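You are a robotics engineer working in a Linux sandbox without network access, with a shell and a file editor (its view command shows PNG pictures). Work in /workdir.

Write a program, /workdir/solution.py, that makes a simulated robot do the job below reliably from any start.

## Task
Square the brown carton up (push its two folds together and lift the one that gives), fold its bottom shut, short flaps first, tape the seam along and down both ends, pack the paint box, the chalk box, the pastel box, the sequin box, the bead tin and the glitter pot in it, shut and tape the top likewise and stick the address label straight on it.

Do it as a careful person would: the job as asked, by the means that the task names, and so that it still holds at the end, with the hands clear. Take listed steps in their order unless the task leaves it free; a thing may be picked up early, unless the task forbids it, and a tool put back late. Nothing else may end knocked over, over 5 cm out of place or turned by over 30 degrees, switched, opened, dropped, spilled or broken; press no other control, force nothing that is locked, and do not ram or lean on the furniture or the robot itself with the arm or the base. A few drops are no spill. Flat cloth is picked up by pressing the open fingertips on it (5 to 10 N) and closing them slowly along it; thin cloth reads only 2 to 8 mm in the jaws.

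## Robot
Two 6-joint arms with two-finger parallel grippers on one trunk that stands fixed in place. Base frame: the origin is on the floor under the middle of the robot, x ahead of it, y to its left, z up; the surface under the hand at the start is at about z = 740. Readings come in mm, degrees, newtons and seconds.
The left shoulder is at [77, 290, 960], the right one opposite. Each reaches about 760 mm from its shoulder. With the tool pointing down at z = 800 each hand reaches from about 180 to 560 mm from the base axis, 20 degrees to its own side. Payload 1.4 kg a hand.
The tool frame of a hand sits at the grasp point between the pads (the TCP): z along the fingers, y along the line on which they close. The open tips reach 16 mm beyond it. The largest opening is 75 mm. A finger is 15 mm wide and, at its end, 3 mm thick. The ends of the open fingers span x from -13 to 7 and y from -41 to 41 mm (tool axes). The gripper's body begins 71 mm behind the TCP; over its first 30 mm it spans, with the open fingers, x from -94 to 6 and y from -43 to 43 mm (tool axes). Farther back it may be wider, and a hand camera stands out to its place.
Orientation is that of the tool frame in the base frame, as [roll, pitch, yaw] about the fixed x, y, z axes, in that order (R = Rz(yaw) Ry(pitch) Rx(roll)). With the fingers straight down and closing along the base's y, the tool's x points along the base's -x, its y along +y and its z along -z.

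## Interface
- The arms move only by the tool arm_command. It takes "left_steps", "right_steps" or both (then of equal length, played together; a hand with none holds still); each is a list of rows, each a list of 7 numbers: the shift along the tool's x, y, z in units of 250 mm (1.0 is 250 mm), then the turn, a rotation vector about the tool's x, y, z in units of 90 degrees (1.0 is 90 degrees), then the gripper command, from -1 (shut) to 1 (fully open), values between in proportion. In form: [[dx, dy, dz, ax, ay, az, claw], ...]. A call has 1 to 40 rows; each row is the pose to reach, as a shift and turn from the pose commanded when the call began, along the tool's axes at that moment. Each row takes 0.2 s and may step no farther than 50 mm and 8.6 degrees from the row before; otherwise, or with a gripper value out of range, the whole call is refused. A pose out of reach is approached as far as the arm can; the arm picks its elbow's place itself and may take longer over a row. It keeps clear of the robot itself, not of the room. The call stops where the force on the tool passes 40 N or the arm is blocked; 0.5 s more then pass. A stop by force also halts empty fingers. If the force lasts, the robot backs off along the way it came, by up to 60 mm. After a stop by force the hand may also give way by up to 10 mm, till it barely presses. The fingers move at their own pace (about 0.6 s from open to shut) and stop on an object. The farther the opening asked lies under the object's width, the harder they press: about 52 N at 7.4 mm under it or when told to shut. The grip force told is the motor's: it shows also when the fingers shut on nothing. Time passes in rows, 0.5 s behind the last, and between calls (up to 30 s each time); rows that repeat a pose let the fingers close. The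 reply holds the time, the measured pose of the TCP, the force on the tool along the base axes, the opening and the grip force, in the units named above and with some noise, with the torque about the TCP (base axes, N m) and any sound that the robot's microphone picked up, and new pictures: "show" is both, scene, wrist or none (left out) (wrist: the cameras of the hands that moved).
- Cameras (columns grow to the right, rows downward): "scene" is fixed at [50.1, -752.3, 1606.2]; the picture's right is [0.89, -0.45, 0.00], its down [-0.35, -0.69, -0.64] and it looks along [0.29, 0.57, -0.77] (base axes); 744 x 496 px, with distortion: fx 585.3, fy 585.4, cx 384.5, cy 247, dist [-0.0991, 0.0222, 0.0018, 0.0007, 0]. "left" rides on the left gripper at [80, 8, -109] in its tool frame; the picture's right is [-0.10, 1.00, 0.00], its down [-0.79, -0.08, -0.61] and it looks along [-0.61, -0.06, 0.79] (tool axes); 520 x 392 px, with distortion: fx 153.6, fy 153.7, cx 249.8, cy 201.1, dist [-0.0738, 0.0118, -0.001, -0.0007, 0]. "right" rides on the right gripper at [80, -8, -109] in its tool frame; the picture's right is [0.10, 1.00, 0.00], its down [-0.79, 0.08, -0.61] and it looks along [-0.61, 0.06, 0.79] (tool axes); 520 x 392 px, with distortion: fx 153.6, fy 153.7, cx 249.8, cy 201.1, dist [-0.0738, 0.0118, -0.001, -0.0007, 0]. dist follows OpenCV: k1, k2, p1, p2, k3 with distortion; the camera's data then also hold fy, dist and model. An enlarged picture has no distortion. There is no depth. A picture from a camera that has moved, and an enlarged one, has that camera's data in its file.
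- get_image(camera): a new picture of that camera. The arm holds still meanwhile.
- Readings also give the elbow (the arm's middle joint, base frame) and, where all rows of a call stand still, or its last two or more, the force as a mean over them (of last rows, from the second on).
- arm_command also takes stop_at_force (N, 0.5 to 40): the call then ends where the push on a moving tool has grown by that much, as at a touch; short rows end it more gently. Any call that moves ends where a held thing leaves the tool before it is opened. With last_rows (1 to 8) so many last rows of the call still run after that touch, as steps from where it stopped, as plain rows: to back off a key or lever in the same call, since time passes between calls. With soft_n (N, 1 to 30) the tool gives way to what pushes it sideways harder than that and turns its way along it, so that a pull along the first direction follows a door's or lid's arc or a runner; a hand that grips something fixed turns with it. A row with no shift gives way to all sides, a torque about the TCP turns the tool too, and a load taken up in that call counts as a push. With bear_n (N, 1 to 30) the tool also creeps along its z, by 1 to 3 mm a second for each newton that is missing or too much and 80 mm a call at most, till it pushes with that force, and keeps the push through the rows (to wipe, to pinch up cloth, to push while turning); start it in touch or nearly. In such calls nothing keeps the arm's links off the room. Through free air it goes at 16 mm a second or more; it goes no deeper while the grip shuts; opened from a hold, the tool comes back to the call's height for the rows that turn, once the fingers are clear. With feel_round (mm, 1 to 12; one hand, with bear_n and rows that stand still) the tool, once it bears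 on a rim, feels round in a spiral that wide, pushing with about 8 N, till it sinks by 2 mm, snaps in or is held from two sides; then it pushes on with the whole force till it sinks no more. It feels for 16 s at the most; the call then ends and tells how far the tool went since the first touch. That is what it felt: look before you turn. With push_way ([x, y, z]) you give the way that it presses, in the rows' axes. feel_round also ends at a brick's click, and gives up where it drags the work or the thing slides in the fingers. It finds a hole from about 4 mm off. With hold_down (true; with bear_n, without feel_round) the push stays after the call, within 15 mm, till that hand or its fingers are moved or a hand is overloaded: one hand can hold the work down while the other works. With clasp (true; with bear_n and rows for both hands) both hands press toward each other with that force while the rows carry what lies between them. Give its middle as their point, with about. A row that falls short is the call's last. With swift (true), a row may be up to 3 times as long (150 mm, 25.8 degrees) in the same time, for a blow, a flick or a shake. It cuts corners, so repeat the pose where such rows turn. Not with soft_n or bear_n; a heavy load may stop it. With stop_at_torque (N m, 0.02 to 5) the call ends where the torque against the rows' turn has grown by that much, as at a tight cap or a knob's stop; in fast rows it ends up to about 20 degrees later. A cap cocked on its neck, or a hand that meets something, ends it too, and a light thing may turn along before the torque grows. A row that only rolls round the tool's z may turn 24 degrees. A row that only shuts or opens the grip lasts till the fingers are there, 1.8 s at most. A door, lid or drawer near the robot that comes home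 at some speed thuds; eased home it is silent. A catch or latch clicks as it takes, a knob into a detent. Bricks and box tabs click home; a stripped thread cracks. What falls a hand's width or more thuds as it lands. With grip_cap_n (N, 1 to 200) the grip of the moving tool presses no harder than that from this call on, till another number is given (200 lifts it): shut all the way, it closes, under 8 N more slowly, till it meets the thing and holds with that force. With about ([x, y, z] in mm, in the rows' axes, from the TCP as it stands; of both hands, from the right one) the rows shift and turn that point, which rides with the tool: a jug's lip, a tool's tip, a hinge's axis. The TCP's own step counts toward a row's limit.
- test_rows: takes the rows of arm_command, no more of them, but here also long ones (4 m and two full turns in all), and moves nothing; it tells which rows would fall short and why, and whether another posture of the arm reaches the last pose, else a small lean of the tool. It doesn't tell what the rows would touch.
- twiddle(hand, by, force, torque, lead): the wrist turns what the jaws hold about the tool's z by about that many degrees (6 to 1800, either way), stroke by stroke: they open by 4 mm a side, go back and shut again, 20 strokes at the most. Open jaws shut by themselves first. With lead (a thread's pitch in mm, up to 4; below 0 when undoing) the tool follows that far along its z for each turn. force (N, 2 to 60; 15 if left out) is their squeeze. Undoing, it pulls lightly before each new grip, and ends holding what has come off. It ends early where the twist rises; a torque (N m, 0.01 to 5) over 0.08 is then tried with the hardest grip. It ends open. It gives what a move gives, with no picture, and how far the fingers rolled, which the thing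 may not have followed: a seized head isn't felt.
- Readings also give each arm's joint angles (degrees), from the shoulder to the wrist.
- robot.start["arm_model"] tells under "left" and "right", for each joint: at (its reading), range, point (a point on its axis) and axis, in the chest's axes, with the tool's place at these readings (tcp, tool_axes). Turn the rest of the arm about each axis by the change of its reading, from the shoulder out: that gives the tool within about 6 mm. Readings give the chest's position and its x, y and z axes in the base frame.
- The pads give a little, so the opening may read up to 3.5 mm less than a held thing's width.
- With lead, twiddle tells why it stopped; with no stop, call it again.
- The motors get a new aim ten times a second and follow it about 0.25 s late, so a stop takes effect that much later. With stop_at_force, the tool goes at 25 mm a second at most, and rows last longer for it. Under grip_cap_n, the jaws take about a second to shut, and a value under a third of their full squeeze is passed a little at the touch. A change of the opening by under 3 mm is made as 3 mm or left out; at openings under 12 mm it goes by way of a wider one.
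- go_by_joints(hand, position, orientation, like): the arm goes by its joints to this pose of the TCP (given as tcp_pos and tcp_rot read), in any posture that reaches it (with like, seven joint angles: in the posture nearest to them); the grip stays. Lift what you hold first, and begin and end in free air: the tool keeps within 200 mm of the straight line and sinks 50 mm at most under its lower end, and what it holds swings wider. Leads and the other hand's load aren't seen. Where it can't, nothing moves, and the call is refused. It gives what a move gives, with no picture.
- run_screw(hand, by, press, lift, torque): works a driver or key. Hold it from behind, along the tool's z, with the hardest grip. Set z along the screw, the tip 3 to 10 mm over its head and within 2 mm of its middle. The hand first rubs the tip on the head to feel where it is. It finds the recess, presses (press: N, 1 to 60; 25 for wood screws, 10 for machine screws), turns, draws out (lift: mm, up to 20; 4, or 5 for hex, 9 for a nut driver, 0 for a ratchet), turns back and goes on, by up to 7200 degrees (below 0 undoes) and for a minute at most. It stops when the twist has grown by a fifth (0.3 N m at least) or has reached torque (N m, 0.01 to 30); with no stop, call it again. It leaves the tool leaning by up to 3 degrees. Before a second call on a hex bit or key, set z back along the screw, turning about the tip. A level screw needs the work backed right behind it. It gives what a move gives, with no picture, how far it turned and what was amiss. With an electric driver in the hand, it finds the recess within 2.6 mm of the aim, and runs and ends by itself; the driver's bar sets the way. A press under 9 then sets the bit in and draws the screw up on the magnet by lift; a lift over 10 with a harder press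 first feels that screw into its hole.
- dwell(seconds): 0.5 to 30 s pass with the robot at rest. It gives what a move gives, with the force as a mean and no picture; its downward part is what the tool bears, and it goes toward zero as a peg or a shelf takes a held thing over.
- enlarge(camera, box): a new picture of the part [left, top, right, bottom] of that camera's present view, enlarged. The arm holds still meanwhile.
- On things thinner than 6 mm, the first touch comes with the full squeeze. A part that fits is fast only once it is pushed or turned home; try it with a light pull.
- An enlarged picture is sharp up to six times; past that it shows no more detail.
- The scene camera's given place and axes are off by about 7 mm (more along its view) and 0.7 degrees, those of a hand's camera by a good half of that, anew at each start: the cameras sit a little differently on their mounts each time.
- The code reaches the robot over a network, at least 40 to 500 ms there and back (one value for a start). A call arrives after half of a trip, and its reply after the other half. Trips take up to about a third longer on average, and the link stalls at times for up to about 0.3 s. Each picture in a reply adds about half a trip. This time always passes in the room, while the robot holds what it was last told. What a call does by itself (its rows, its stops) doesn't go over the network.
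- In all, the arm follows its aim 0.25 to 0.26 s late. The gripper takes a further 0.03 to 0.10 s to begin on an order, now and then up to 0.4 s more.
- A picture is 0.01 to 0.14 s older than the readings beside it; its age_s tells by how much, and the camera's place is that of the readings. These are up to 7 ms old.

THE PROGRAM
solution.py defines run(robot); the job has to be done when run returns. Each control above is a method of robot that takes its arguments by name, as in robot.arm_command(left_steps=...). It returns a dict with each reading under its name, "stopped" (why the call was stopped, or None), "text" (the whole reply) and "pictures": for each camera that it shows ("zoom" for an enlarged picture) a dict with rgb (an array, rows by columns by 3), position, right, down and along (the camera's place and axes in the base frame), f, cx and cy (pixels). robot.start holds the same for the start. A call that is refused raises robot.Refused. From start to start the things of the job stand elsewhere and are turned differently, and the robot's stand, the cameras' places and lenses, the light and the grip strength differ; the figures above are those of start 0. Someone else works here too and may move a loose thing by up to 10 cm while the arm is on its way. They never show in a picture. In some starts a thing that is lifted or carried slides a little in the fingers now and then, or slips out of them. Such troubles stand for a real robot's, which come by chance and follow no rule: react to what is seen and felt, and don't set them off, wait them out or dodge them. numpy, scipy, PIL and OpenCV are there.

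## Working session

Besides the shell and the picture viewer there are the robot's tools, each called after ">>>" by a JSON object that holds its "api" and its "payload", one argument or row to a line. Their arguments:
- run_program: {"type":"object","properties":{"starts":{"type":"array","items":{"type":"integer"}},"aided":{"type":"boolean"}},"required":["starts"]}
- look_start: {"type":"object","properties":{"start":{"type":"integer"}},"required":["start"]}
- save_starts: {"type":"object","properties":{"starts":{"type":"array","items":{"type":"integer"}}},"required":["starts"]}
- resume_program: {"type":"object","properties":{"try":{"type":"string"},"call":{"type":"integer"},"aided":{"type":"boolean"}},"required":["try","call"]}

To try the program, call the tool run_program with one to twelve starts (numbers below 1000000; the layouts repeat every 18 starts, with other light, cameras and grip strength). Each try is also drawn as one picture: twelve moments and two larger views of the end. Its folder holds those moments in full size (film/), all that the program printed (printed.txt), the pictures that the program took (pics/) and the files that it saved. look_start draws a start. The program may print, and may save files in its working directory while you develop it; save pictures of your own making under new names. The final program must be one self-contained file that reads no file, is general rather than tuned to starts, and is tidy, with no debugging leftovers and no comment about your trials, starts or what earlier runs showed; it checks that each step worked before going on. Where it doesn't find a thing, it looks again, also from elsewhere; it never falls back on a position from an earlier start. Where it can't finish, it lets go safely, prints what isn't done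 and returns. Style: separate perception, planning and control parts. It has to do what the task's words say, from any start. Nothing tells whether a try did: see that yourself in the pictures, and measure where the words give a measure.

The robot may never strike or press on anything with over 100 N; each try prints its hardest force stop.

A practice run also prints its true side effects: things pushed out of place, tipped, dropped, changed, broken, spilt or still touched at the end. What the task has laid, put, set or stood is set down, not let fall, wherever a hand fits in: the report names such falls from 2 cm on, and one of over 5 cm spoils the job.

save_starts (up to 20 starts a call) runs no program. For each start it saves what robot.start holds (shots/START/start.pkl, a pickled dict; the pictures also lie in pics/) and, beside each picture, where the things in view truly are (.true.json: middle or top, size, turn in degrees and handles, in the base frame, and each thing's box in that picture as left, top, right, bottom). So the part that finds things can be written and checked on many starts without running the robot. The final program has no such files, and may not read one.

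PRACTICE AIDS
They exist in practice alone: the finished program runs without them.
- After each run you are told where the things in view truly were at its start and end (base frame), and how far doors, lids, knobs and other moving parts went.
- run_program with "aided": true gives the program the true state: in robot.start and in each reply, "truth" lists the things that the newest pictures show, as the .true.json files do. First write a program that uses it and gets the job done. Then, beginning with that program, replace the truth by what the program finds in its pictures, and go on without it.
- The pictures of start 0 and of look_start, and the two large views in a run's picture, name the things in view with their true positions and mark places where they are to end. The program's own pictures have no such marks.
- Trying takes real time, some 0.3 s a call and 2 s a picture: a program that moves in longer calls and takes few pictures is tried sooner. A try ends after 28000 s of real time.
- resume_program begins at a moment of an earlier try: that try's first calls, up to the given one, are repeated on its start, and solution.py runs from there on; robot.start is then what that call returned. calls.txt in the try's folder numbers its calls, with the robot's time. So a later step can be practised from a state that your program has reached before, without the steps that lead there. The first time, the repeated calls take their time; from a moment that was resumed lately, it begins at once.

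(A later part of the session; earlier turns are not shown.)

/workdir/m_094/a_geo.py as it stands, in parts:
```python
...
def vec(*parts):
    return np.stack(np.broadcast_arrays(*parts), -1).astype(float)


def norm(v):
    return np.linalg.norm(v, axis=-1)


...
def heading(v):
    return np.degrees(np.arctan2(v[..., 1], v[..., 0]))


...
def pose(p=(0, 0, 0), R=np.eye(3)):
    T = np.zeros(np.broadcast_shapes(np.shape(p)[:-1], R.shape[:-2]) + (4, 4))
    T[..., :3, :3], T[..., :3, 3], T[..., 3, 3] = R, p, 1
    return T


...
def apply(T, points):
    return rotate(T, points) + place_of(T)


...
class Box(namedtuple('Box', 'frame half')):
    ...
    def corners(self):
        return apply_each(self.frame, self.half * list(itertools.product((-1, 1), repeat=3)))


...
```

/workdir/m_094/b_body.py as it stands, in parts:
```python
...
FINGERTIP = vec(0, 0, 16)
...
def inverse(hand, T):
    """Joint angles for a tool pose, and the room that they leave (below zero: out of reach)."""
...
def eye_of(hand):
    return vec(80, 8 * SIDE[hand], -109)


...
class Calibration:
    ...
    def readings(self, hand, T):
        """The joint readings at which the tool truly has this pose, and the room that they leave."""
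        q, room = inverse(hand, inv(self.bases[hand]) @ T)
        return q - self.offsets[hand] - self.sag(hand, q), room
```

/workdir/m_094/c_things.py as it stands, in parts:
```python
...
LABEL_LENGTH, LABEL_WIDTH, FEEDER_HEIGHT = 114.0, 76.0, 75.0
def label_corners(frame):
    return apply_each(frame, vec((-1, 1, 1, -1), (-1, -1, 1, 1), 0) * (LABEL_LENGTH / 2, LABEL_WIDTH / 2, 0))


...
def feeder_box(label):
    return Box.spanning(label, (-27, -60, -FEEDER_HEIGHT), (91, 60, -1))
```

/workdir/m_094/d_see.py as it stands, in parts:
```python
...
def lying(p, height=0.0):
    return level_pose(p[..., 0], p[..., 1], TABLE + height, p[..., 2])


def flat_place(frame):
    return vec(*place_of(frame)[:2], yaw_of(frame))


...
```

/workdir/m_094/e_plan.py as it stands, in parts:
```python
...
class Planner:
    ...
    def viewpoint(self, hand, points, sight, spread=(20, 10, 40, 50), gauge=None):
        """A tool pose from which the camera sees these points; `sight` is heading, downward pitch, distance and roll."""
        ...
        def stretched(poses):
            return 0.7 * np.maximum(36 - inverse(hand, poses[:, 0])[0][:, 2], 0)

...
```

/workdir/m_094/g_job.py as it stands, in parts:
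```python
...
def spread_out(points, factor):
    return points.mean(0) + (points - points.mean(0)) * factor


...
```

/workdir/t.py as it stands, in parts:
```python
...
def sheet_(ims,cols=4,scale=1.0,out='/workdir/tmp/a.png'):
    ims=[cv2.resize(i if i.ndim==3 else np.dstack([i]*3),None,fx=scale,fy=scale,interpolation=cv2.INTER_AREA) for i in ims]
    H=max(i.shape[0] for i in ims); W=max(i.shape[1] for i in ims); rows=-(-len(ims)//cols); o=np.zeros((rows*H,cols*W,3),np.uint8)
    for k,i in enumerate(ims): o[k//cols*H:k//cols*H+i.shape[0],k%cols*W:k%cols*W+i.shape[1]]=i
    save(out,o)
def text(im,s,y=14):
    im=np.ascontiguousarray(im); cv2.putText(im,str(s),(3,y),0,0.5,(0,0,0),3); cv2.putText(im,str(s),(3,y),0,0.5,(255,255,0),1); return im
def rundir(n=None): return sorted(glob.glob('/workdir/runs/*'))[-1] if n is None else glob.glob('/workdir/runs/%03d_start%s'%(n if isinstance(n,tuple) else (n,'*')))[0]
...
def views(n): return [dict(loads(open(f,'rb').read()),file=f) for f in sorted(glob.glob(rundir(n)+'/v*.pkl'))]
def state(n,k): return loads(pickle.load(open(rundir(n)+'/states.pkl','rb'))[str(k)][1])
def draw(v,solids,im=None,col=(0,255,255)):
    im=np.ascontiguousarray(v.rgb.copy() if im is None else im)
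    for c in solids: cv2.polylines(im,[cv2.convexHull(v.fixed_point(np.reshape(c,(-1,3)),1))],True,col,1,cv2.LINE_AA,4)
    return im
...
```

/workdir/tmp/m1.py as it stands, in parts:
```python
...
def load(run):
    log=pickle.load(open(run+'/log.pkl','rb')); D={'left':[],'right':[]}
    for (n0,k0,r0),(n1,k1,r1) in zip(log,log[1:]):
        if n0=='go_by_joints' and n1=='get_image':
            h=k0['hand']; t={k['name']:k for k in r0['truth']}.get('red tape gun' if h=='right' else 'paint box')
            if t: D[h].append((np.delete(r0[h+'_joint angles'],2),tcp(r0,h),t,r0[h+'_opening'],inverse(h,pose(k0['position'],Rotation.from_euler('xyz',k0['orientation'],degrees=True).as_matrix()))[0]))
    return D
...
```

```bash
cd /workdir && cat m/f_control.py; cat t.py; cat dev.py
```

```text
# ======================================================================================================= control
OUT_OF_REACH = 'out of reach'


class Arm:
    """What is known of one arm. `tool` and `goal` are true poses; `read` and `sent` are in the motors' terms."""

    def __init__(self, hand):
        self.hand, self.load, self.wrench, self.adrift = hand, NO_LOAD, np.zeros(6), True
        self.q = self.read = self.tool = self.goal = self.sent = self.opening = self.asked_opening = self.force = self.way_back = None

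    def balls(self, opening=None, loaded=True):
        own = hand_balls(self.opening if opening is None else opening)
        return np.vstack([own[:-CAMERA_BALLS], self.load.balls[:None if loaded else 0], own[-CAMERA_BALLS:]])

    def halt(self):
        """After a stop the robot commands the pose that it has measured."""
        self.goal, self.sent, self.wrench, self.adrift = self.tool, self.read, np.zeros(6), True

    @property
    def tip(self):
        return apply(self.tool, FINGERTIP)

    @property
    def idle(self):
        return self.load.weight == 0 and not self.wrench.any() and self.opening < self.asked_opening + 1.2


def far_short(text, poses):
    """Whether a call that told of a row out of reach has ended well short of the last of its poses."""
    misses = re.findall(r'row (\d+):[^)]*short by ([\d.]+) mm and ([\d.]+) degrees', text)
    return not misses or any(np.any(vec(*gap(poses[int(row) - 1], poses[-1])) + np.array(miss, float) > (8, 3)) for row, *miss in misses)


class Rig:
    """Moves the arms along paths of true poses and forces, and takes pictures with their cameras."""
    MOST_ROWS, LONGEST_STEP, WIDEST_TURN = 40, 48.0, 8.3

    def __init__(self, robot):
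        self.robot, self.calibration, self.heard = robot, Calibration(), ''
        self.arms = {hand: Arm(hand) for hand in HANDS}
        self.take_in(robot.start)
        self.lenses = {hand: Lens(robot.start['pictures'][hand], self.arms[hand].read) for hand in HANDS}
        for arm in self.arms.values():
            arm.goal, arm.sent, arm.asked_opening = arm.tool, arm.read, arm.opening

    def take_in(self, reply):
        for hand, arm in self.arms.items():
            if f'{hand}_tcp_pos' in reply:
                arm.read = pose(reply[f'{hand}_tcp_pos'], Rotation.from_euler('xyz', reply[f'{hand}_tcp_rot'], degrees=True).as_matrix())
                arm.q = inverse(hand, arm.read)[0]
                arm.tool = self.calibration.tool(hand, arm.q)
                arm.opening = float(reply[f'{hand}_opening'])
                arm.force = np.array(reply.get(f'{hand}_mean force', reply[f'{hand}_wrist_force']), float)
        self.heard += ''.join(line for line in reply.get('text', '').splitlines() if line.startswith('heard'))
        return reply.get('stopped')

    def recalibrate(self, calibration):
        self.calibration = calibration
        for hand, arm in self.arms.items():
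            arm.tool = arm.goal = calibration.tool(hand, arm.q)

    def commands(self, hand, path):
        """The poses to ask for: beyond the path by as much as the soft joints give under its forces and the load."""
        load = self.arms[hand].load
        wrenches = path.wrenches + Path.through(path.poses, EZ * load.weight, load.centre).wrenches
        q, _ = self.calibration.readings(hand, path.poses)
        q = q + joint_give(hand, q, wrenches)
        return forward(hand, np.clip(q, JOINT_RANGE[:, 0] + (1, 1, 18, 1, 2, 1), JOINT_RANGE[:, 1] - (1, 1, 1, 1, 2, 1)))

    def move(self, paths, step=33.0, turn=6.8, hold=0, opening=None, **options):
        """Plays paths of equal length, one a hand, and tells why that was stopped, or None."""
        def counts(paths, step, turn):
            gaps = [gap(path.poses[:-1], path.poses[1:]) for path in paths]
            return np.ceil(np.max([np.maximum(distances / step, angles / turn) for distances, angles in gaps], 0) + 1e-6).astype(int)

        def asked(hand):
            return Path.through(np.concatenate([self.arms[hand].sent[None], self.commands(hand, rows[hand].part(1))]))

        rows = {}
        for hand, path in paths.items():
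            arm = self.arms[hand]
            rows[hand] = Path(arm.goal[None], arm.wrench[None]).then(path if isinstance(path, Path) else Path.through(path))
            if opening is not None:
                arm.asked_opening = opening
        cuts = counts([*rows.values(), *map(asked, rows)], 1.1 * step, 1.1 * turn)
        rows = {hand: path.divided(cuts) for hand, path in rows.items()}
        commands = {hand: asked(hand) for hand in rows}
        cuts = counts(commands.values(), self.LONGEST_STEP, self.WIDEST_TURN)
        order = np.r_[1:cuts.sum() + 1, [cuts.sum()] * hold].astype(int)
        rows, commands = ({hand: path.divided(cuts) for hand, path in some.items()} for some in (rows, commands))
        for first in range(0, len(order), self.MOST_ROWS):
            some = order[first:first + self.MOST_ROWS]
            stopped = self.send({hand: path.poses[some] for hand, path in commands.items()}, options)
            for hand, path in rows.items():
                arm = self.arms[hand]
                arm.goal, arm.sent, arm.wrench = path.poses[some[-1]], commands[hand].poses[some[-1]], path.wrenches[some[-1]]
            if stopped:
                for hand in rows if stopped == OUT_OF_REACH else HANDS:
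                    self.arms[hand].halt()
                return stopped
        return None

    def send(self, commands, options):
        steps = {}
        for hand, poses in commands.items():
            local = inv(self.arms[hand].sent) @ poses
            claw = np.full(len(poses), np.clip(2 * self.arms[hand].asked_opening / FULL_OPENING - 1, -1, 1))
            steps[f'{hand}_steps'] = np.column_stack([place_of(local) / 250, rotvec(local[:, :3, :3]) / 90, claw]).tolist()
        reply = self.robot.arm_command(**steps, **options)
        short = [hand for hand in commands if f'{hand} hand out of reach' in reply['text']]
        for hand in short:
            self.arms[hand].adrift = True
        return self.take_in(reply) or (OUT_OF_REACH if any(far_short(reply['text'], commands[hand]) for hand in short) else None)

    def anchor(self, hand):
        """In free air: makes the robot's commanded pose the one that is meant, where a stop may have parted them."""
        arm = self.arms[hand]
        distance, angle = gap(arm.read, arm.sent)
        if not arm.adrift and distance < 9 and angle < 3.5:
            return
        for goal, sent in ((arm.goal, self.commands(hand, Path.through(arm.goal))[0]), (arm.tool, arm.read)):
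            angles = Rotation.from_matrix(sent[:3, :3]).as_euler('xyz', degrees=True)
            try:
                reply = self.robot.go_by_joints(hand=hand, position=place_of(sent).tolist(), orientation=angles.tolist())
            except self.robot.Refused:
                continue
            arm.goal, arm.adrift = goal, bool(self.take_in(reply))
            arm.sent = arm.read if arm.adrift else sent
            return self.wait(0.6)

    def wait(self, seconds):
        self.take_in(self.robot.dwell(seconds=seconds))

    def grip(self, hand, opening, **options):
        """Sets the fingers and tells the opening that they come to."""
        arm = self.arms[hand]
        self.move({hand: Path(arm.goal[None], arm.wrench[None])}, hold=3, opening=opening, **options)
        return arm.opening

    def shut(self, hand, squeeze=200):
        """Shuts the fingers with no more than this force, and tells the opening that they come to."""
        return self.grip(hand, 0, grip_cap_n=squeeze)

    def look(self, hand, points):
        """A picture from the hand's camera, enlarged to these points."""
        lens, arm = self.lenses[hand], self.arms[hand]
        box = lens.box_around(apply_each(inv(arm.tool), points))
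        picture = self.robot.enlarge(camera=hand, box=box)['pictures']['zoom']
        second = self.arms[OTHER[hand]]
        own = arm.balls(loaded=False)[:-CAMERA_BALLS]
        screens = [(apply_each(arm.tool, own[:, :3]), own[:, 3]),
                   arm_balls(second.hand, inverse(second.hand, second.tool)[0], second.balls(loaded=False))]
        return View(picture, hand, lens, self.calibration, screens)


class Tracker:
    """Keeps a point of a tool on its way against unknown forces, with a force that it sums up from the point's errors.

    Where the point presses on a surface, an error that way tells where the surface is, and the way is shifted instead.
    """

    def __init__(self, arm, point=FINGERTIP, gain=0.5, limit=7.0):
        self.arm, self.point, self.gain, self.limit = arm, point, gain, limit
        self.trim, self.shift, self.pressing, self.force = np.zeros((4, 3))

    def path(self, poses, force, pressing=(0, 0, 0)):
        """`pressing` is the direction in which the point presses on a surface, if it does. The trim turns with the force."""
        self.trim = self.trim + np.cross(np.cross(unit(self.force), unit(force)), self.trim)
        self.pressing, self.force = unit(pressing), force
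        self.trim = self.across(self.trim)
        return Path.through(shifted(poses, self.shift), force + self.trim, self.point)

    def across(self, v):
        return v - self.pressing * (self.pressing @ v)

    def learn(self):
        """Takes the present error into account and tells how large it is."""
        error = apply(self.arm.goal, self.point) - apply(self.arm.tool, self.point)
        push = self.gain * point_stiffness(self.arm.hand, self.arm.q, self.point) @ self.across(error)
        self.trim = capped(self.across(self.trim + push), self.limit)
        self.shift = capped(self.shift - 0.8 * (error - self.across(error)), 18)
        return norm(error)


# dev helpers on top of the real modules
import glob, json, pickle, sys, os, time
for _f in sorted(glob.glob('/workdir/m/[a-z]_*.py')): exec(compile(open(_f).read(),_f,'exec'))
np.set_printoptions(precision=1,suppress=True,linewidth=170)
def save(n,rgb): cv2.imwrite(n,rgb[:,:,::-1] if rgb.ndim==3 else rgb)
def sheet_(ims,cols=4,scale=1.0,out='/workdir/tmp/a.png'):
    ims=[cv2.resize(i if i.ndim==3 else np.dstack([i]*3),None,fx=scale,fy=scale,interpolation=cv2.INTER_AREA) for i in ims]
    H=max(i.shape[0] for i in ims); W=max(i.shape[1] for i in ims); rows=-(-len(ims)//cols); o=np.zeros((rows*H,cols*W,3),np.uint8)
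    for k,i in enumerate(ims): o[k//cols*H:k//cols*H+i.shape[0],k%cols*W:k%cols*W+i.shape[1]]=i
    save(out,o)
def text(im,s,y=14):
    im=np.ascontiguousarray(im); cv2.putText(im,str(s),(3,y),0,0.5,(0,0,0),3); cv2.putText(im,str(s),(3,y),0,0.5,(255,255,0),1); return im
def rundir(n=None): return sorted(glob.glob('/workdir/runs/*'))[-1] if n is None else glob.glob('/workdir/runs/%03d_start%s'%(n if isinstance(n,tuple) else (n,'*')))[0]
import io
def loads(b):
    class U(pickle.Unpickler):
        def persistent_load(self,n): return None if n=='#robot' else globals()[n]
    return U(io.BytesIO(b)).load()
def views(n): return [dict(loads(open(f,'rb').read()),file=f) for f in sorted(glob.glob(rundir(n)+'/v*.pkl'))]
def state(n,k): return loads(pickle.load(open(rundir(n)+'/states.pkl','rb'))[str(k)][1])
def draw(v,solids,im=None,col=(0,255,255)):
    im=np.ascontiguousarray(v.rgb.copy() if im is None else im)
    for c in solids: cv2.polylines(im,[cv2.convexHull(v.fixed_point(np.reshape(c,(-1,3)),1))],True,col,1,cv2.LINE_AA,4)
    return im
def grey(e): return np.dstack([np.clip(e*127+128,0,255).astype(np.uint8)]*3)


# ---------------------------------------------------------------- development only
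import pickle, io, traceback, base64, zlib, time, os
np.set_printoptions(precision=1, suppress=True, linewidth=170)
_logf = open('dev.txt', 'w')
def say(*a): print(*a, file=_logf, flush=True)
RESUMES = []; RESUME = None; UNTIL = None; VERBOSE = False; KEEP = True
class _P(pickle.Pickler):
    def persistent_id(self, o):
        if isinstance(o, Rec): return '#robot'
        if isinstance(o, type) and globals().get(o.__name__) is o and o.__module__ == Trouble.__module__: return o.__name__
def dumps(o):
    b = io.BytesIO(); _P(b).dump(o); return b.getvalue()
def loads(b, robot=None):
    u = pickle.Unpickler(io.BytesIO(b))
    class U(pickle.Unpickler):
        def persistent_load(self, n): return robot if n == '#robot' else globals()[n]
    return U(io.BytesIO(b)).load()
class Rec:
    def __init__(self, robot):
        self.robot, self.start, self.Refused = robot, robot.start, robot.Refused
        self.n = RESUME[0] if RESUME else 0; self.truth = {}; self.truth_seen = {}; self.fresh = {}; self.log = []; self.states = {}; self.t = 0; self.views = 0; self.tag = ''
        self.note(robot.start)
    def note(self, r):
        self.t = r.get('t', self.t)
        if r.get('pictures'):
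            self.fresh = {k['name']: k for k in r.get('truth') or []}; self.truth.update(self.fresh); self.truth_seen.update(self.fresh)
    def __getattr__(self, name):
        f = getattr(self.robot, name)
        def g(**kw):
            try: r = f(**kw)
            except self.Refused as e: say('  REFUSED', name, e); raise
            self.n += 1; self.note(r)
            if name not in ('enlarge', 'get_image'):
                extra = [l for l in r['text'].split('\n') if not l.startswith(('stops so far', 't:', 'left_', 'right_', 'chest', 'left joints', 'right joints', 'truth'))]
                if extra and not extra[0].startswith('heard: rip'): say('  !', self.n, name, ' | '.join(extra)[:260])
            self.log.append((self.n, name, kw, {k: v for k, v in r.items() if k not in ('pictures', 'truth')}))
            return r
        return g
_look, _move = Rig.look, Rig.move
def look(self, hand, points):
    v = _look(self, hand, points); R = self.robot; R.views += 1
    if KEEP: open('v%03d.pkl' % R.n, 'wb').write(dumps(dict(view=v, truth=R.fresh, tag=R.tag, calibration=self.calibration.values, t=R.t)))
    return v
def move(self, paths, **kw):
    s = _move(self, paths, **kw)
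    if VERBOSE:
        for h in paths:
            a = self.arms[h]
            say('  mv', self.robot.n, h[0], a.tip.round(), 'err', (a.tip - apply(a.goal, FINGERTIP)).round(), '%.0fd' % gap(a.tool, a.goal)[1], 'F', a.force.round(), 'w', a.wrench[:3].round(), 'o', a.opening)
    return s
Rig.look, Rig.move = look, move
def tcarton(t):
    ab=lambda n:''.join(w[0] for w in n.split()[2:4]); o=''
    a,b=t.get('brown carton left wall'),t.get('brown carton right wall'); k=t.get('brown carton')
    if k: o+="T%s "%k.get("tilt")
    if a and b: a,b=vec(*a['centre']),vec(*b['centre']); o+='mid %s yaw %.1f '%((a+b)/2,heading(a-b)-90)
    return o+' '.join('%s:%.0f'%(ab(n),k['now']) for n,k in sorted(t.items()) if 'carton' in n and 'now' in k and 'back wall' not in n and 'right wall' not in n)
def peek(job,cams=('scene',)):
    t={}
    for c in cams: t.update({k['name']:k for k in job.rig.robot.get_image(camera=c).get('truth') or []})
    say('   PEEK',job.rig.robot.n,tcarton(t)); return t
def snap(job,at,size=400,cam='scene'):
    R=job.rig.robot; p=R.start['pictures'].get('scene') or R.get_image(camera='scene')['pictures']['scene']; l=apply(inv(camera_pose(p)),at); u=l[:2]/l[2]*p['f']+(p['cx'],p['cy']); h=size/2*p['f']/l[2]*vec(1.5,1); u=np.clip(u,h,(744,496)-h)
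    cv2.imwrite('snap%04d.png'%R.n,R.enlarge(camera='scene',box=[int(v) for v in(*(u-h),*(u+h))])['pictures']['zoom']['rgb'][:,:,::-1])
def _wrap(name,report):
    f=getattr(Bench,name)
    def g(self,*a,**k):
        R=self.rig.robot; R.truth_seen={}; r=f(self,*a,**k); say('  SEE',R.n,name[4:],report(self,R.truth_seen,*a)); return r
    setattr(Bench,name,g)
def _d(frame,k,turn=0): return str(np.r_[place_of(frame)[:2]-k['centre'][:2],wrap(yaw_of(frame)-k['yaw']-turn,180)]) if k else '-'
_wrap('see_tube',lambda j,t:'%s %.0f | %s'%(flat_place(j.tube.frame),j.tube.shear,tcarton(t)))
_wrap('see_carton',lambda j,t,*a:'%s %s sk %.0f | %s'%(flat_place(j.carton.frame),j.carton.flaps.round(),j.carton.skew,tcarton(t)))
_wrap('see_gun',lambda j,t:'%s err %s'%(flat_place(j.gun),_d(j.gun@pose((-141.5,50.5,0)),t.get('red tape gun'))))
_wrap('see_label',lambda j,t:'%s err %s'%(flat_place(j.label),_d(j.label,t.get('address label'),90)))
_wrap('see_good',lambda j,t,g:'%s %s err %s'%(g.name,flat_place(j.goods[g]),_d(j.goods[g],t.get(g.name))))
_locate=locate; SCORES=[]
def locate(*a,**k):
    f=_locate(*a,**k)
    if VERBOSE or (f.agreement<0.6 and len(f.value)!=3): say('     fit',f.value.round(),'%.2f %.2f'%f[1:])
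    return f
class FRESH: pass
FRESH = FRESH(); FRESH.packed = []; FRESH.reaches = dict.fromkeys(GOODS, 0); FRESH.label_laid = False
def checkpoint(job, name, index):
    R = job.rig.robot; R.states[name] = (R.n, dumps((job, index, R.truth))); pickle.dump(R.states, open('states.pkl', 'wb'))
def run(robot):
    global RESUME, UNTIL
    if RESUMES:
        RESUME = min(RESUMES, key=lambda r: sum(norm(place_of(a.read) - robot.start.get(h + '_tcp_pos', place_of(a.read))) for h, a in loads(zlib.decompress(base64.b64decode(r[1])))[0].arms.items()))
        UNTIL = RESUME[2] or UNTIL
    robot = Rec(robot); first = k = 0; t0 = time.time()
    if RESUME: job, first, robot.truth = loads(zlib.decompress(base64.b64decode(RESUME[1])), robot)
    else: job = Job(robot)
    for _a in job.arms.values(): vars(_a).setdefault('way_back', None)
    if 'edges' not in vars(job.planner): job.planner.edges = Edges(*min([(539, -149, 155, 310), (577, -144, 200, 315), (603, -63, 195, 415), (646, 9, 245, 465), (641, -166, 245, 310), (567, 19, 200, 500), (619, 52, 195, 515), (702, -91, 295, 365), (658, -2, 295, 460), (588, -90, 195, 365), (588, -40, 200, 415), (546, 6, 160, 465), (633, 8, 245, 510), (537, -95, 160, 365), (538, -140, 155, 315), (598, 10, 245, 415), (665, -60, 245, 415), (626, 40, 245, 515)], key=lambda r: norm(place_of(job.sheet)[:2] - r[:2]))[2:]) if job.sheet is not None else None
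    for _k, _v in vars(Job.__new__(Job) if 0 else FRESH).items(): vars(job).setdefault(_k, _v)
    try:
        steps = job.steps()
        for k in range(first, len(steps)):
            checkpoint(job, str(k), k); robot.tag = str(k)
            if UNTIL is not None and k >= UNTIL: break
            say('== %d %s  call %d t %.0f real %.0f' % (k, steps[k][0], robot.n, robot.t, time.time() - t0))
            if not job.attempt(*steps[k]): checkpoint(job, 'e', k); return
        else: checkpoint(job, str(len(steps)), len(steps))
        if 'experiment' in globals(): experiment(job); checkpoint(job, 'x', k)
    except Exception: say(traceback.format_exc()); print('EXC', traceback.format_exc()[-300:]); checkpoint(job, 'e', k)
    finally:
        say('== end call %d t %.0f real %.0f views %d' % (robot.n, robot.t, time.time() - t0, robot.views)); pickle.dump(robot.log, open('log.pkl', 'wb'))
def folds(job):
    t={}
    for c in ('right','left'): t.update({k['name']:k for k in job.rig.robot.get_image(camera=c).get('truth') or []})
    o=[]
    for h,n in (('right','brown carton right wall'),('left','brown carton left wall')):
        k=t.get(n)
        if k: p=vec(*k['pivot']); p=2*vec(*k['centre'])-p if h=='right' else p; o.append('%s %s s=%.1f'%(h[0],apply(inv(job.arms[h].tool),p).round(),k['now']))
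    say('    FOLDS',*o)
WATCH = None; SNAP = 0
_hmove = Hands.move
def hmove(self, paths, **k):
    try: _hmove(self, paths, **k)
    finally:
        R = self.rig.robot
        if WATCH and WATCH[0] <= R.n <= WATCH[1]:
            t = {}
            for c in ('right', 'left', 'scene'):
                t.update({k['name']: k for k in R.get_image(camera=c).get('truth') or []})
                if 'brown carton left wall' in t and 'brown carton right wall' in t: break
            say('     W', R.n, tcarton(t))
            if SNAP: snap(self, np.mean([a.tip for a in self.arms.values() if a.hand in paths], 0), SNAP)
Hands.move = hmove
```

```bash
cd /workdir && ./py - <<'E'
from t import *
import re
for s in (106,98,100,92):
    st=pickle.load(open(rundir((94,s))+'/states.pkl','rb'))
    j=state((94,s),max(int(k) for k in st if k.isdigit())-1)[0]
    pts=spread_out(feeder_box(j.label).corners(),1.8)
    facing = heading(pts.mean(0) - vec(100, -330, 0))
    src=open('/workdir/m/e_plan.py').read()
    print(s,'label',flat_place(j.label))
    for w,lim in ((0.7,36),(2.0,34),(4,32)):
        g=dict(globals()); exec(src.replace('0.7 * np.maximum(36 -','%f * np.maximum(%f -'%(w,lim)),g)
        P=g['Planner'](j.arms); P.obstacles=j.obstacles; P.edges=j.planner.edges
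        T=P.viewpoint('right',pts,(facing,58,270,0))
        print('  ',w,inverse('right',T)[0].round(), 'dist',norm(apply(T,eye_of('right'))-pts.mean(0)).round(), apply(T,eye_of('right')).round())
E
grep -n "blocked" -B6 -A3 runs/094_start106/dev.txt | cut -c1-230 | head -40
```

```text
106 label [ 727.9 -415.7  -15.5]
   0.7 [ -8.  52.  50.  44.  85. -79.] dist 294.0 [ 582. -494. 1001.]
   2.0 [ -8.  52.  50.  44.  85. -79.] dist 294.0 [ 582. -494. 1001.]
   4 [-13.  49.  57.  28.  89.  20.] dist 283.0 [ 540. -369.  947.]
98 label [ 717.6 -354.4   -5.9]
   0.7 [-13.  53.  50.  44.  77.  69.] dist 297.0 [ 572. -289. 1005.]
   2.0 [  6.  45.  63.  33.  96. -61.] dist 291.0 [ 559. -370.  997.]
   4 [  6.  45.  63.  33.  96. -61.] dist 291.0 [ 559. -370.  997.]
100 label [ 650.  -406.4   -0. ]
   0.7 [ -9.  39.  65.  43.  88. -10.] dist 310.0 [ 458. -392.  990.]
   2.0 [ -9.  39.  65.  43.  88. -10.] dist 310.0 [ 458. -392.  990.]
   4 [ -9.  39.  65.  43.  88. -10.] dist 310.0 [ 458. -392.  990.]
92 label [ 665.6 -367.8   10.2]
   0.7 [  2.  46.  56.  48. 100. -18.] dist 301.0 [ 484. -343.  989.]
   2.0 [  2.  46.  56.  48. 100. -18.] dist 301.0 [ 484. -343.  989.]
   4 [  2.  46.  56.  48. 100. -18.] dist 301.0 [ 484. -343.  989.]
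936-  mv 720 r [ 637. -410.  851.] err [-28.   4. -57.] 9d F [ 7. -1.  0.] w [0. 0. 0.] o 0.0
937-     fit [ 591. -268.   33.] -1.00 0.04
938-  mv 724 r [ 644. -429.  935.] err [-3.  0. -5.] 0d F [ 0. -0.  1.] w [0. 0. 0.] o 0.0
939-     fit [ 777. -412.  -15.] 0.88 0.92
940-  SEE 727 label [ 777.4 -412.5  -15.5] err [47.4 -7.5 -0.5]
941-  mv 728 l [ 308.   62. 1063.] err [-1. -1. -1.] 0d F [-1.  1. -1.] w [0. 0. 0.] o 0.0
942:  ! 730 arm_command stopped in row 18 (right hand): the arm was blocked; the commanded pose is now the measured one
943-  mv 730 r [ 317. -126. 1079.] err [0. 0. 0.] 0d F [-3. -1. -5.] w [0. 0. 0.] o 0.0
944:  TROUBLE 730 Trouble('a move was stopped: stopped in row 18 (right hand): the arm was blocked; the commanded pose is now the measured one') 10 ['attempt:2194', 'stick_label:2711', 'g:2829', 'see_carton:2082', 'see:2054', 'vie
945-  mv 731 l [ 309.   63. 1134.] err [1. 0. 2.] 0d F [-4.  3. -5.] w [0. 0. 0.] o 0.0
946-  ! 732 arm_command right hand out of reach, approached as far as the arm can: row 5 (row 5: joint 4 at its end (1 is at the shoulder); short by 4.0 mm and 0.0 degrees)
947-  mv 732 r [ 306. -135. 1116.] err [0. 0. 0.] 0d F [1. 3. 1.] w [0. 0. 0.] o 0.0
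```

```bash
cd /workdir && grep -n "label\|TROUBLE\|^==" runs/094_start106/dev.txt | tail -22 | cut -c1-200; sed -n 925,938p runs/094_start106/dev.txt | cut -c1-200; grep -h "SEE.*label" runs/094_start*/dev.txt | cut -c1-100; grep -n "def find_label(" -A32 m/d_see.py
```

```text
301:== 6 tape the bottom  call 233 t 534 real 878
455:== 7 turn the carton over  call 347 t 752 real 1304
488:== 8 pack the paint box  call 375 t 837 real 1472
512:== 9 pack the chalk box  call 396 t 884 real 1570
536:== 10 pack the pastel box  call 417 t 932 real 1652
560:== 11 pack the sequin box  call 438 t 975 real 1718
584:== 12 pack the bead tin  call 459 t 1020 real 1803
608:== 13 pack the glitter pot  call 480 t 1071 real 1893
654:== 14 fold the short top flaps  call 520 t 1156 real 2047
705:== 15 fold the long top flaps  call 551 t 1229 real 2200
778:== 16 tape the top  call 604 t 1342 real 2394
914:== 17 put the tape gun back  call 702 t 1529 real 2766
935:== 18 stick the label on  call 719 t 1564 real 2812
940:  SEE 727 label [ 777.4 -412.5  -15.5] err [47.4 -7.5 -0.5]
944:  TROUBLE 730 Trouble('a move was stopped: stopped in row 18 (right hand): the arm was blocked; the commanded pose is now the measured one') 10 ['attempt:2194', 'stick_label:2711', 'g:2829', 'see_
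952:  SEE 738 label [ 734.  -416.4  -15.8] err [  4.  -11.4  -0.8]
975:  SEE 759 label [ 730.7 -416.5  -15.7] err [  0.7 -11.5  -0.7]
983:   label None {'name': 'address label', 'centre': [377.0, -36.0, 933.0], 'size': [76.0, 114.0, 0.0], 'yaw': -24.0, 'tilt': 21, 'foot_top_z': [915.0, 950.0]}
986:   label (array([-3.4,  2.9,  0.5]), array([379.6, -37. ,  66.4]), (0.9707114421609897, 0.9170282387861871)) {'name': 'address label', 'centre': [377.0, -36.0, 933.0], 'size': [76.0, 114.0, 0.0], 
999:   label None {'name': 'address label', 'centre': [451.0, -74.0, 845.0], 'size': [76.0, 114.0, 0.0], 'yaw': -24.0, 'tilt': 0, 'foot_top_z': [845.0, 845.0]}
1002:   label (array([-1.2,  3.5,  0.1]), array([448.9, -75. ,  66.6]), (0.9227907992075436, 0.9712704814912632)) {'name': 'address label', 'centre': [451.0, -74.0, 845.0], 'size': [76.0, 114.0, 0.0],
1021:== end call 804 t 1754 real 3082 views 155
  mv 710 r [ 438. -417.  823.] err [-4.  0.  2.] 1d F [-1. -1. -2.] w [0. 0. 0.] o 21.8
  mv 713 r [ 438. -418.  765.] err [-3. -0.  2.] 1d F [-0.  0. -1.] w [0. 0. 0.] o 21.8
  mv 714 r [ 437. -418.  756.] err [-5. -0.  7.] 1d F [ 0. -1.  4.] w [0. 0. 0.] o 21.8
  mv 715 r [ 436. -418.  753.] err [-5. -0.  3.] 1d F [-2.  0.  1.] w [0. 0. 0.] o 51.7
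  mv 716 r [ 440. -418.  817.] err [-2. -0. -4.] 0d F [-0. -0. -1.] w [0. 0. 0.] o 51.7
  mv 717 r [ 440. -419.  817.] err [-1. -1. -4.] 0d F [-1.  0. -1.] w [0. 0. 0.] o 0.0
  mv 718 r [ 419. -422.  943.] err [ 2. -1. -3.] 1d F [0. 0. 0.] w [0. 0. 0.] o 0.0
     fit [ 526. -398.   -5.] 0.71 0.95
     fit [ 524. -398.   -4.] 0.82 0.93
  SEE 719 gun [ 626.4 -465.4   -4.3] err [-4.9 -4.5 -0.3]
== 18 stick the label on  call 719 t 1564 real 2812
  mv 720 r [ 637. -410.  851.] err [-28.   4. -57.] 9d F [ 7. -1.  0.] w [0. 0. 0.] o 0.0
     fit [ 591. -268.   33.] -1.00 0.04
  mv 724 r [ 644. -429.  935.] err [-3.  0. -5.] 0d F [ 0. -0.  1.] w [0. 0. 0.] o 0.0
  SEE 54 label [ 650.  -406.4   -0. ] err [-3.   3.6 -0. ]
  SEE 726 label [ 648.7 -407.5   -0.3] err [-4.3  2.5 -0.3]
  SEE 743 label [ 648.7 -408.3   -0.1] err [-4.3  1.7 -0.1]
  SEE 54 label [ 600.  -360.    -1.6] err [-3.  -0.  -1.6]
  SEE 682 label [ 599.8 -359.7   -0.3] err [-3.2  0.3 -0.3]
  SEE 699 label [ 599.5 -362.7   -0.2] err [-3.5 -2.7 -0.2]
  SEE 58 label [ 724.2 -322.2   18.1] err [-3.8  3.8  5.1]
  SEE 740 label [ 722.8 -325.    13.2] err [-5.2  1.   0.2]
  SEE 757 label [ 722.  -330.    12.8] err [-6.  -4.  -0.2]
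  SEE 54 label [ 600.4 -431.    34.6] err [-1.6  2.   0.6]
  SEE 817 label [ 600.6 -430.1   34.6] err [-1.4  2.9  0.6]
  SEE 834 label [ 599.6 -431.7   34.6] err [-2.4  1.3  0.6]
  SEE 54 label [ 600.9 -509.9   -0.2] err [-2.1  0.1 -0.2]
  SEE 706 label [ 602.8 -506.5   -0.7] err [-0.2  3.5 -0.7]
  SEE 723 label [ 602.3 -508.2   -1. ] err [-0.7  1.8 -1. ]
  SEE 64 label [ 727.9 -415.7  -15.5] err [ -2.1 -10.7  -0.5]
  SEE 727 label [ 777.4 -412.5  -15.5] err [47.4 -7.5 -0.5]
  SEE 738 label [ 734.  -416.4  -15.8] err [  4.  -11.4  -0.8]
  SEE 759 label [ 730.7 -416.5  -15.7] err [  0.7 -11.5  -0.7]
  SEE 54 label [ 686.4 -326.   -17.1] err [-4.6 -2.  -1.1]
  SEE 768 label [ 688.1 -325.2  -16.3] err [-2.9 -1.2 -0.3]
  SEE 785 label [ 687.1 -329.2  -16.3] err [-3.9 -5.2 -0.3]
  SEE 54 label [ 665.6 -367.8   10.2] err [-2.4 -0.8  0.2]
  SEE 695 label [ 666.3 -367.4   10.4] err [-1.7 -0.4  0.4]
  SEE 712 label [ 665.9 -369.6   10.1] err [-2.1 -2.6  0.1]
  SEE 56 label [ 649.5 -288.8  -31.9] err [-0.5 -4.8  1.1]
  SEE 709 label [ 651.9 -290.4  -31.9] err [ 1.9 -6.4  1.1]
  SEE 726 label [ 650.2 -291.6  -32. ] err [ 0.2 -7.6  1. ]
  SEE 54 label [ 677.4 -287.1   -2. ] err [-6.6 -3.1 -1. ]
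  SEE 723 label [ 674.8 -286.3   -1.8] err [-9.2 -2.3 -0.8]
  SEE 740 label [ 677.6 -289.5   -2.5] err [-6.4 -5.5 -1.5]
  SEE 56 label [ 748.  -406.8   16.7] err [-1.   7.2  1.7]
  SEE 726 label [ 745.7 -408.    17.5] err [-3.3  6.   2.5]
  SEE 743 label [ 744.5 -410.7   17.9] err [-4.5  3.3  2.9]
  SEE 54 label [ 717.6 -354.4   -5.9] err [-5.4  1.6  0.1]
  SEE 727 label [ 722.1 -352.1   -5.6] err [-0.9  3.9  0.4]
  SEE 744 label [ 718.2 -358.7   -6. ] err [-4.8 -2.7 -0. ]
525:def find_label(views, guess=None, hiders=()):
526-    """The frame of the label on its feeder."""
527-    def frame(p):
528-        return lying(p, FEEDER_HEIGHT)
529-
530-    def both(p):
531-        return [label_corners(frame(p)), feeder_box(frame(p)).corners()]
532-
533-    if guess is None:
534-        starts = sweep_over(range(500, 860, 20), range(-650, -180, 20), range(-40, 41, 20))
535-    else:
536-        starts = flat_place(guess) * (1, 1, 0) + sweep_over(range(-120, 121, 15), range(-120, 121, 15), range(-45, 46, 15))
537-    terms = [(label_paper, lambda p: both(p)[:1]),
538-             (lambda view: 0.6 * np.maximum(Colours(view).dark(), np.minimum(label_paper(view), 0)), both)]
539-    found = locate(views, terms, starts, (10, 10, 8), hiders)
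540-    return found._replace(value=frame(found.value))
541-
542-
543-def find_label_over_carton(views, carton, guess, droop):
544-    """The frame of the label, flat or drooping by about this angle, as it stands out against the carton."""
545-    def paper(view):
546-        colours = Colours(view)
547-        pale = np.clip((0.2 - norm(colours.tint)) / 0.05, -1, 1)
548-        marks = closed(np.minimum(pale, np.clip((colours.light / np.percentile(colours.light, 90) - 0.6) / 0.1, -1, 1)), view, 14)
549-        return marks * view.paint(np.zeros_like(marks), [np.concatenate(corners_of(carton.wall_boxes()))], 1)
550-
551-    def frame(p):
552-        return guess @ level_pose(p[..., 0], p[..., 1], 0, p[..., 2])
553-
554-    start, spread = vec(0, 0, 0, *[droop] * 3), vec(8, 8, 5, *[0.01 + droop / 2] * 3)
555-    found = locate(views, [(paper, lambda p: label_thirds(frame(p), p[..., 3:]))], start, spread)
556-    return found._replace(value=frame(found.value))
```

```bash
cd /workdir && ./py - <<'E'
from t import *
L=pickle.load(open(rundir((94,106))+'/log.pkl','rb'))
for n,name,kw,r in L:
    if 717<=n<=738 and name not in('enlarge','get_image'):
        q=r.get('right_joint angles'); 
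        T=pose(r['right_tcp_pos'], Rotation.from_euler('xyz', r['right_tcp_rot'], degrees=True).as_matrix()) if 'right_tcp_pos' in r else None
        print(n,name,len(kw.get('right_steps',[])),r['t'],q, None if T is None else inverse('right',T)[0].round(), r.get('right_tcp_pos'), r.get('stopped'))
E
sed -n 1,75p m/b_body.py
```

```text
717 arm_command 4 1560.8 [-15.9, 39.7, 0.0, 83.1, 54.2, 86.5, -11.1] [-16.  40.  83.  54.  86. -11.] [441.8, -407.1, 838.4] None
718 arm_command 10 1563.6 [-25.2, 15.3, 0.0, 93.9, 54.5, 78.5, 35.8] [-25.  15.  94.  55.  79.  36.] [421.0, -405.7, 958.3] None
720 arm_command 22 1569.8 [-7.9, 70.6, 0.0, 22.8, 68.4, 83.2, -78.3] [ -8.  70.  23.  68.  83. -78.] [635.9, -403.7, 858.3] None
721 go_by_joints 0 1570.6 [-7.9, 74.8, 0.0, 18.3, 71.7, 83.2, -78.3] [ -8.  74.  19.  71.  83. -78.] [629.1, -402.6, 837.8] None
722 dwell 0 1571.8 [-7.9, 73.4, 0.0, 17.8, 71.4, 83.2, -78.3] [ -8.  73.  18.  71.  83. -78.] [634.8, -403.7, 854.7] None
724 arm_command 4 1574.1 [-5.7, 64.3, 0.0, 21.7, 69.4, 96.3, -87.7] [ -6.  64.  23.  69.  96. -88.] [644.7, -420.8, 937.0] None
725 go_by_joints 0 1574.9 [-5.8, 67.2, 0.0, 20.6, 72.6, 96.3, -87.8] [ -6.  67.  20.  73.  96. -88.] [633.5, -420.4, 909.8] None
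726 dwell 0 1576.1 [-5.8, 67.2, 0.0, 21.4, 72.6, 96.3, -87.8] [ -6.  67.  22.  72.  96. -88.] [631.4, -420.1, 905.8] None
728 arm_command 0 1579.5 [-5.8, 67.4, 0.0, 21.2, 72.8, 96.3, -87.8] [ -6.  67.  21.  73.  96. -88.] [631.1, -419.9, 904.6] None
730 arm_command 18 1584.6 [30.2, -2.9, 0.0, 84.2, 73.4, 84.2, -7.3] [30. -3. 84. 73. 84. -7.] [316.0, -138.2, 1084.4] stopped in row 18 (right hand): the arm was blocked; the commanded pose is now the measured one
731 arm_command 0 1586.8 [30.2, -2.4, 0.0, 84.1, 74.0, 84.1, -7.3] [30. -2. 84. 74. 84. -7.] [314.9, -138.3, 1081.9] None
732 arm_command 8 1588.5 [29.8, 2.0, 0.0, 68.3, 87.7, 84.0, -7.9] [30.  2. 68. 88. 84. -8.] [305.4, -146.4, 1123.9] None
733 arm_command 0 1589.9 [29.7, 2.1, 0.0, 68.5, 87.6, 84.0, -7.8] [30.  2. 69. 88. 84. -8.] [305.5, -146.5, 1123.1] None
734 arm_command 4 1591.3 [29.7, 2.0, 0.0, 67.5, 87.4, 83.9, -7.8] [30.  2. 67. 88. 84. -8.] [307.6, -145.2, 1127.9] None
735 go_by_joints 0 1592.3 [29.9, 2.1, 0.0, 68.2, 87.1, 84.1, -7.8] [30.  2. 68. 87. 84. -8.] [307.4, -144.4, 1124.6] None
736 dwell 0 1593.5 [29.8, 2.1, 0.0, 68.2, 87.1, 84.0, -7.8] [30.  2. 68. 87. 84. -8.] [307.8, -145.2, 1124.8] None
737 arm_command 22 1598.5 [-15.2, 62.6, 0.0, 42.0, 37.8, 81.8, 87.6] [-15.  63.  42.  38.  82.  88.] [701.7, -404.4, 892.1] None
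# ============================================================================================== the robot's body
HANDS = ('left', 'right')
SIDE = {'left': 1.0, 'right': -1.0}
OTHER = {'left': 'right', 'right': 'left'}
JOINT_RANGE = np.array([[-148, 173], [-88, 118], [2, 175], [-88, 88], [2, 178], [-118, 118]], float)
STIFFNESS = vec(80, 80, 80, 10, 10, 10)  # N m per radian
UPPER_ARM, FOREARM, WRIST, HAND = 264.0, vec(245, 0, 60), 74.0, vec(166.3, 0, -44)
TOOL_AXES = np.array([[0, 0, 1], [0, 1, 0], [-1, 0, 0]], float)
LINK_MASSES = [(1, (0, 0, 132), 1.47), (2, (122, 0, 50), 0.98), (3, (50, 0, 10), 0.47), (4, (10, 0, 0), 0.4),
               (5, (70, 0, 0), 0.7)]  # link, centre, kg
FINGERTIP = vec(0, 0, 16)
TIP_CORNERS = vec((-8, -8, 7, 7), (-3, 3, -3, 3), 0)  # of the shut fingers' end
FULL_OPENING = 75.0
TRUNK_BOXES = [Box.spanning(pose(), *span) for span in (((-90, -425, 815), (164, 425, 855)), ((-90, -425, 855), (130, 425, 893)),
                                                        ((-95, -32, 893), (-25, 32, 1600)))]


def shoulder(hand):
    return vec(60, 300 * SIDE[hand], 960)


def joint_axes(hand):
    s = SIDE[hand]
    return [-s * EZ, EY, EY, EY, s * EZ, -s * EX]


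def link_frames(hand, q):
    """The frames of the six links and of the tool."""
    angles = np.moveaxis(q - vec(0, 0, 90, 0, 90, 0), -1, 0)
    origins = [shoulder(hand), 20 * EX, UPPER_ARM * EZ, FOREARM, WRIST * EX, np.zeros(3)]
    steps = [pose(origin, rot(axis, angle)) for origin, axis, angle in zip(origins, joint_axes(hand), angles)]
    return list(itertools.accumulate(steps + [pose(HAND, TOOL_AXES)], np.matmul))


def forward(hand, q):
    return link_frames(hand, q)[-1]


def joint_room(q):
    """Degrees left to the joints' ends and to the stretched elbow."""
    room = np.minimum(q - JOINT_RANGE[:, 0], JOINT_RANGE[:, 1] - q).min(-1)
    return np.minimum(room, (q[..., 2] - heading(FOREARM[::2])) / 2)


def inverse(hand, T):
    """Joint angles for a tool pose, and the room that they leave (below zero: out of reach)."""
    s, fore = SIDE[hand], norm(FOREARM)
    R = T[..., :3, :3] @ TOOL_AXES.T
    wrist = place_of(T) - R @ HAND - shoulder(hand)
    azimuth = heading(wrist)
    R = rot(EZ, -azimuth) @ R
    pitch = np.arctan2(-R[..., 2, 0], R[..., 0, 0])
    x, z = norm(wrist[..., :2]) - 20 - WRIST * np.cos(pitch), wrist[..., 2] + WRIST * np.sin(pitch)
    stretch = (x * x + z * z - UPPER_ARM ** 2 - fore ** 2) / (2 * UPPER_ARM * fore)
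    bend = np.arccos(np.clip(stretch, -1, 1))
    upper = np.degrees(np.arctan2(x, z) - np.arctan2(fore * np.sin(bend), UPPER_ARM + fore * np.cos(bend)))
    elbow = np.degrees(bend) + heading(FOREARM[::2])
    q = vec(-s * azimuth, upper, elbow, wrap(np.degrees(pitch) - upper - elbow + 90),
            90 + s * np.degrees(np.arcsin(np.clip(R[..., 1, 0], -1, 1))), -s * heading(R[..., 1, 1:] * (1, -1)))
    return q, np.minimum(joint_room(q), 60 * (1 - stretch))


def jacobian(hand, q, point=None, link=6):
    """Row j: how a point on a link (the TCP, if left out) moves and turns, in m and radians, for a radian of joint j."""
    frames = link_frames(hand, q)
    point = apply(frames[link], np.zeros(3) if point is None else point)
    axes = np.stack([rotate(frame, axis) * (j <= link) for j, (frame, axis) in enumerate(zip(frames, joint_axes(hand)))], -2)
    levers = np.stack([point - place_of(frame) for frame in frames[:6]], -2) / 1000
    return np.concatenate([np.cross(axes, levers), axes], -1)


def gravity_torques(hand, q):
    return sum(-9.81 * mass * jacobian(hand, q, centre, link)[..., 2] for link, centre, mass in LINK_MASSES)
```

```bash
cd /workdir && sed -n 76,163p m/b_body.py; ./py - <<'E'
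from t import *
j=state((94,106),18)[0]
pts=spread_out(feeder_box(j.label).corners(),1.8)
facing = heading(pts.mean(0) - vec(100, -330, 0))
T=j.planner.viewpoint('right',pts,(facing,58,270,0))
print(inverse('right',T), apply(T,FINGERTIP))
print(j.rig.calibration.readings('right',T[None]))
print(j.rig.calibration.values)
E
```

```text
def joint_give(hand, q, wrenches):
    """Degrees by which the soft joints give while the tool exerts these forces and torques."""
    return np.degrees(np.einsum('...ij,...j->...i', jacobian(hand, q), wrenches) / STIFFNESS)


def point_stiffness(hand, q, point):
    """N per mm with which the soft joints hold a point of the tool in place."""
    J = jacobian(hand, q, point)[:, :3]
    return np.linalg.inv(J.T @ (J / STIFFNESS[:, None]) + 1e-3 * np.eye(3)) / 1000


def tool_axes(angles):
    """Tool orientation from the fingers' heading, downward pitch and roll (0: camera underneath)."""
    angles = np.asarray(angles, float)
    return rot(EZ, angles[..., 0]) @ rot(EY, angles[..., 1]) @ rot(EX, angles[..., 2]) @ TOOL_AXES


def leaning(angles):
    """Orientation of a tool that points down: its tips swung ahead and to the left, and its turn about itself."""
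    angles = np.asarray(angles, float)
    return rot(EY, -angles[..., 0]) @ rot(EX, angles[..., 1]) @ rot(EZ, angles[..., 2]) @ tool_axes((0, 90, 0))


def tip_at(points, axes):
    """Tool poses with the fingertips at these points."""
    return pose(points, axes) @ pose(-FINGERTIP)


def eye_of(hand):
    return vec(80, 8 * SIDE[hand], -109)


def hand_balls(opening):
    """The gripper as balls (x, y, z, radius) in the tool frame: fingertips first, the camera last."""
    finger = [(0.5, 1.5, 11, 5), (-5, 3, -2, 10), (-7, 6, -20, 14), (-28, 6, -23, 13), (-12, 8, -45, 19), (-45, 8, -42, 16),
              (-72, 8, -54, 13), (-45, 8, -62, 18), (-87, 8, -64, 11)]
    balls = [(x, s * (opening / 2 + y), z, r) for x, y, z, r in finger for s in (1, -1)]
    balls += [(x, y, -86, 17) for x in (-79, -44, -9) for y in (-28, 0, 28)]
    balls += [(-44, 0, z, 32) for z in (-112, -140, -168)] + [(18, 0, -122, 11), (48, 0, -122, 11), (85, 0, -122, 23)]
    return np.array(balls, float)


WRIST_MOTOR = vec((0, -30), 0, 54)
TIP_BALLS, CAMERA_BALLS, FOREARM_BALLS, UPPER_ARM_BALLS = 4, 3, 5, 4


def arm_balls(hand, q, carried):
    """Centres and radii of the balls that ride with the tool, then of those of the wrist's motor, the forearm and the upper arm."""
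    frames = link_frames(hand, q)
    root, elbow, wrist = (place_of(frames[k])[..., None, :] for k in (1, 2, 3))
    fore = wrist + (elbow - wrist) * np.linspace(0, 1, FOREARM_BALLS)[:, None]
    upper = elbow + (root - elbow) * np.linspace(0.25, 1, UPPER_ARM_BALLS)[:, None]
    centres = np.concatenate([apply_each(frames[-1], carried[:, :3]), apply_each(frames[4], WRIST_MOTOR), fore, upper], -2)
    return centres, np.r_[carried[:, 3], [32.0] * len(WRIST_MOTOR), [45.0] * (FOREARM_BALLS + UPPER_ARM_BALLS)]


class Calibration:
    """How the true poses of tools and cameras differ from what the motors read.

    For each arm: the joints' offsets, the error left at the TCP in a usual posture, the base's tilt, and the camera's shift and turn.
    """
    SPREAD = np.tile([1, 0.7, 0.7, 3, 1.2, 2.5] + [5, 5, 4] + [0.5, 0.5] + [2.5] * 3 + [0.3] * 3, 2)
    USUAL = vec(20, 20, 95, 65, 90, 20)

    def __init__(self, values=np.zeros(len(SPREAD))):
        self.values, self.offsets, self.bases, self.mounts = values, {}, {}, {}
        for hand, v in zip(HANDS, values.reshape(2, -1)):
            read, true = (pose(place_of(forward(hand, self.USUAL + offsets))) for offsets in (0, v[:6]))
            self.offsets[hand] = v[:6]
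            self.bases[hand] = read @ pose(v[6:9], from_rotvec((*v[9:11], 0))) @ inv(true)
            self.mounts[hand] = pose(eye_of(hand) + v[11:14], from_rotvec(v[14:])) @ pose(-eye_of(hand))

    @staticmethod
    def sag(hand, q):
        """Bending and play of the joints under the arm's own weight."""
        torques = gravity_torques(hand, q)
        return vec(0, 0.02, 0.04, 0.05, 0, 0) * torques + vec(0, 0.1, 0.1, 0.15, 0.36, 0) * np.tanh(torques / 0.1)

    def tool(self, hand, q, sag=None):
        """The true tool pose at these joint readings."""
        return self.bases[hand] @ forward(hand, q + self.offsets[hand] + (self.sag(hand, q) if sag is None else sag))

    def readings(self, hand, T):
        """The joint readings at which the tool truly has this pose, and the room that they leave."""
        q, room = inverse(hand, inv(self.bases[hand]) @ T)
        return q - self.offsets[hand] - self.sag(hand, q), room


(array([ -8.1,  51.9,  50.5,  44.1,  85. , -78.7]), np.float64(11.89663010069501)) [ 665.8 -414.   907.7]
(array([[ -7.8,  70.7,  13.8,  68.7,  83.4, -78.6]]), array([-1.7]))
[ 0.2  0.6  0.3 -2.1  0.2 -1.   0.2 -5.8 -2.1  0.4 -1.2  1.9 -1.2 -2.1 -0.3 -0.   0.   0.3 -0.1 -0.3 -6.7  2.3 -0.  -0.3  5.9 -1.8  0.6 -0.4 -8.   2.1  7.4  0.1  0.4
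 -0. ]
```

```bash
cd /workdir && ./py - <<'E'
from t import *
ims=[]
for d in views((94,106)):
    n=int(d['file'][-7:-4])
    if n in (723,727,738,759):
        v=d['view']; k=d['truth'].get('address label')
        print(n,k and k['centre'])
        fr=lying(vec(730,-405,-15),FEEDER_HEIGHT)
        im=draw(v,[label_corners(fr),feeder_box(fr).corners()])
        fr=lying(vec(777.4,-412.5,-15.5),FEEDER_HEIGHT)
        ims.append(text(draw(v,[label_corners(fr)],im,(255,0,0)),n))
sheet_(ims,2,0.8)
E
```

```text
723 [730.0, -405.0, 815.0]
727 [730.0, -405.0, 815.0]
738 [730.0, -405.0, 815.0]
759 [730.0, -405.0, 815.0]
```

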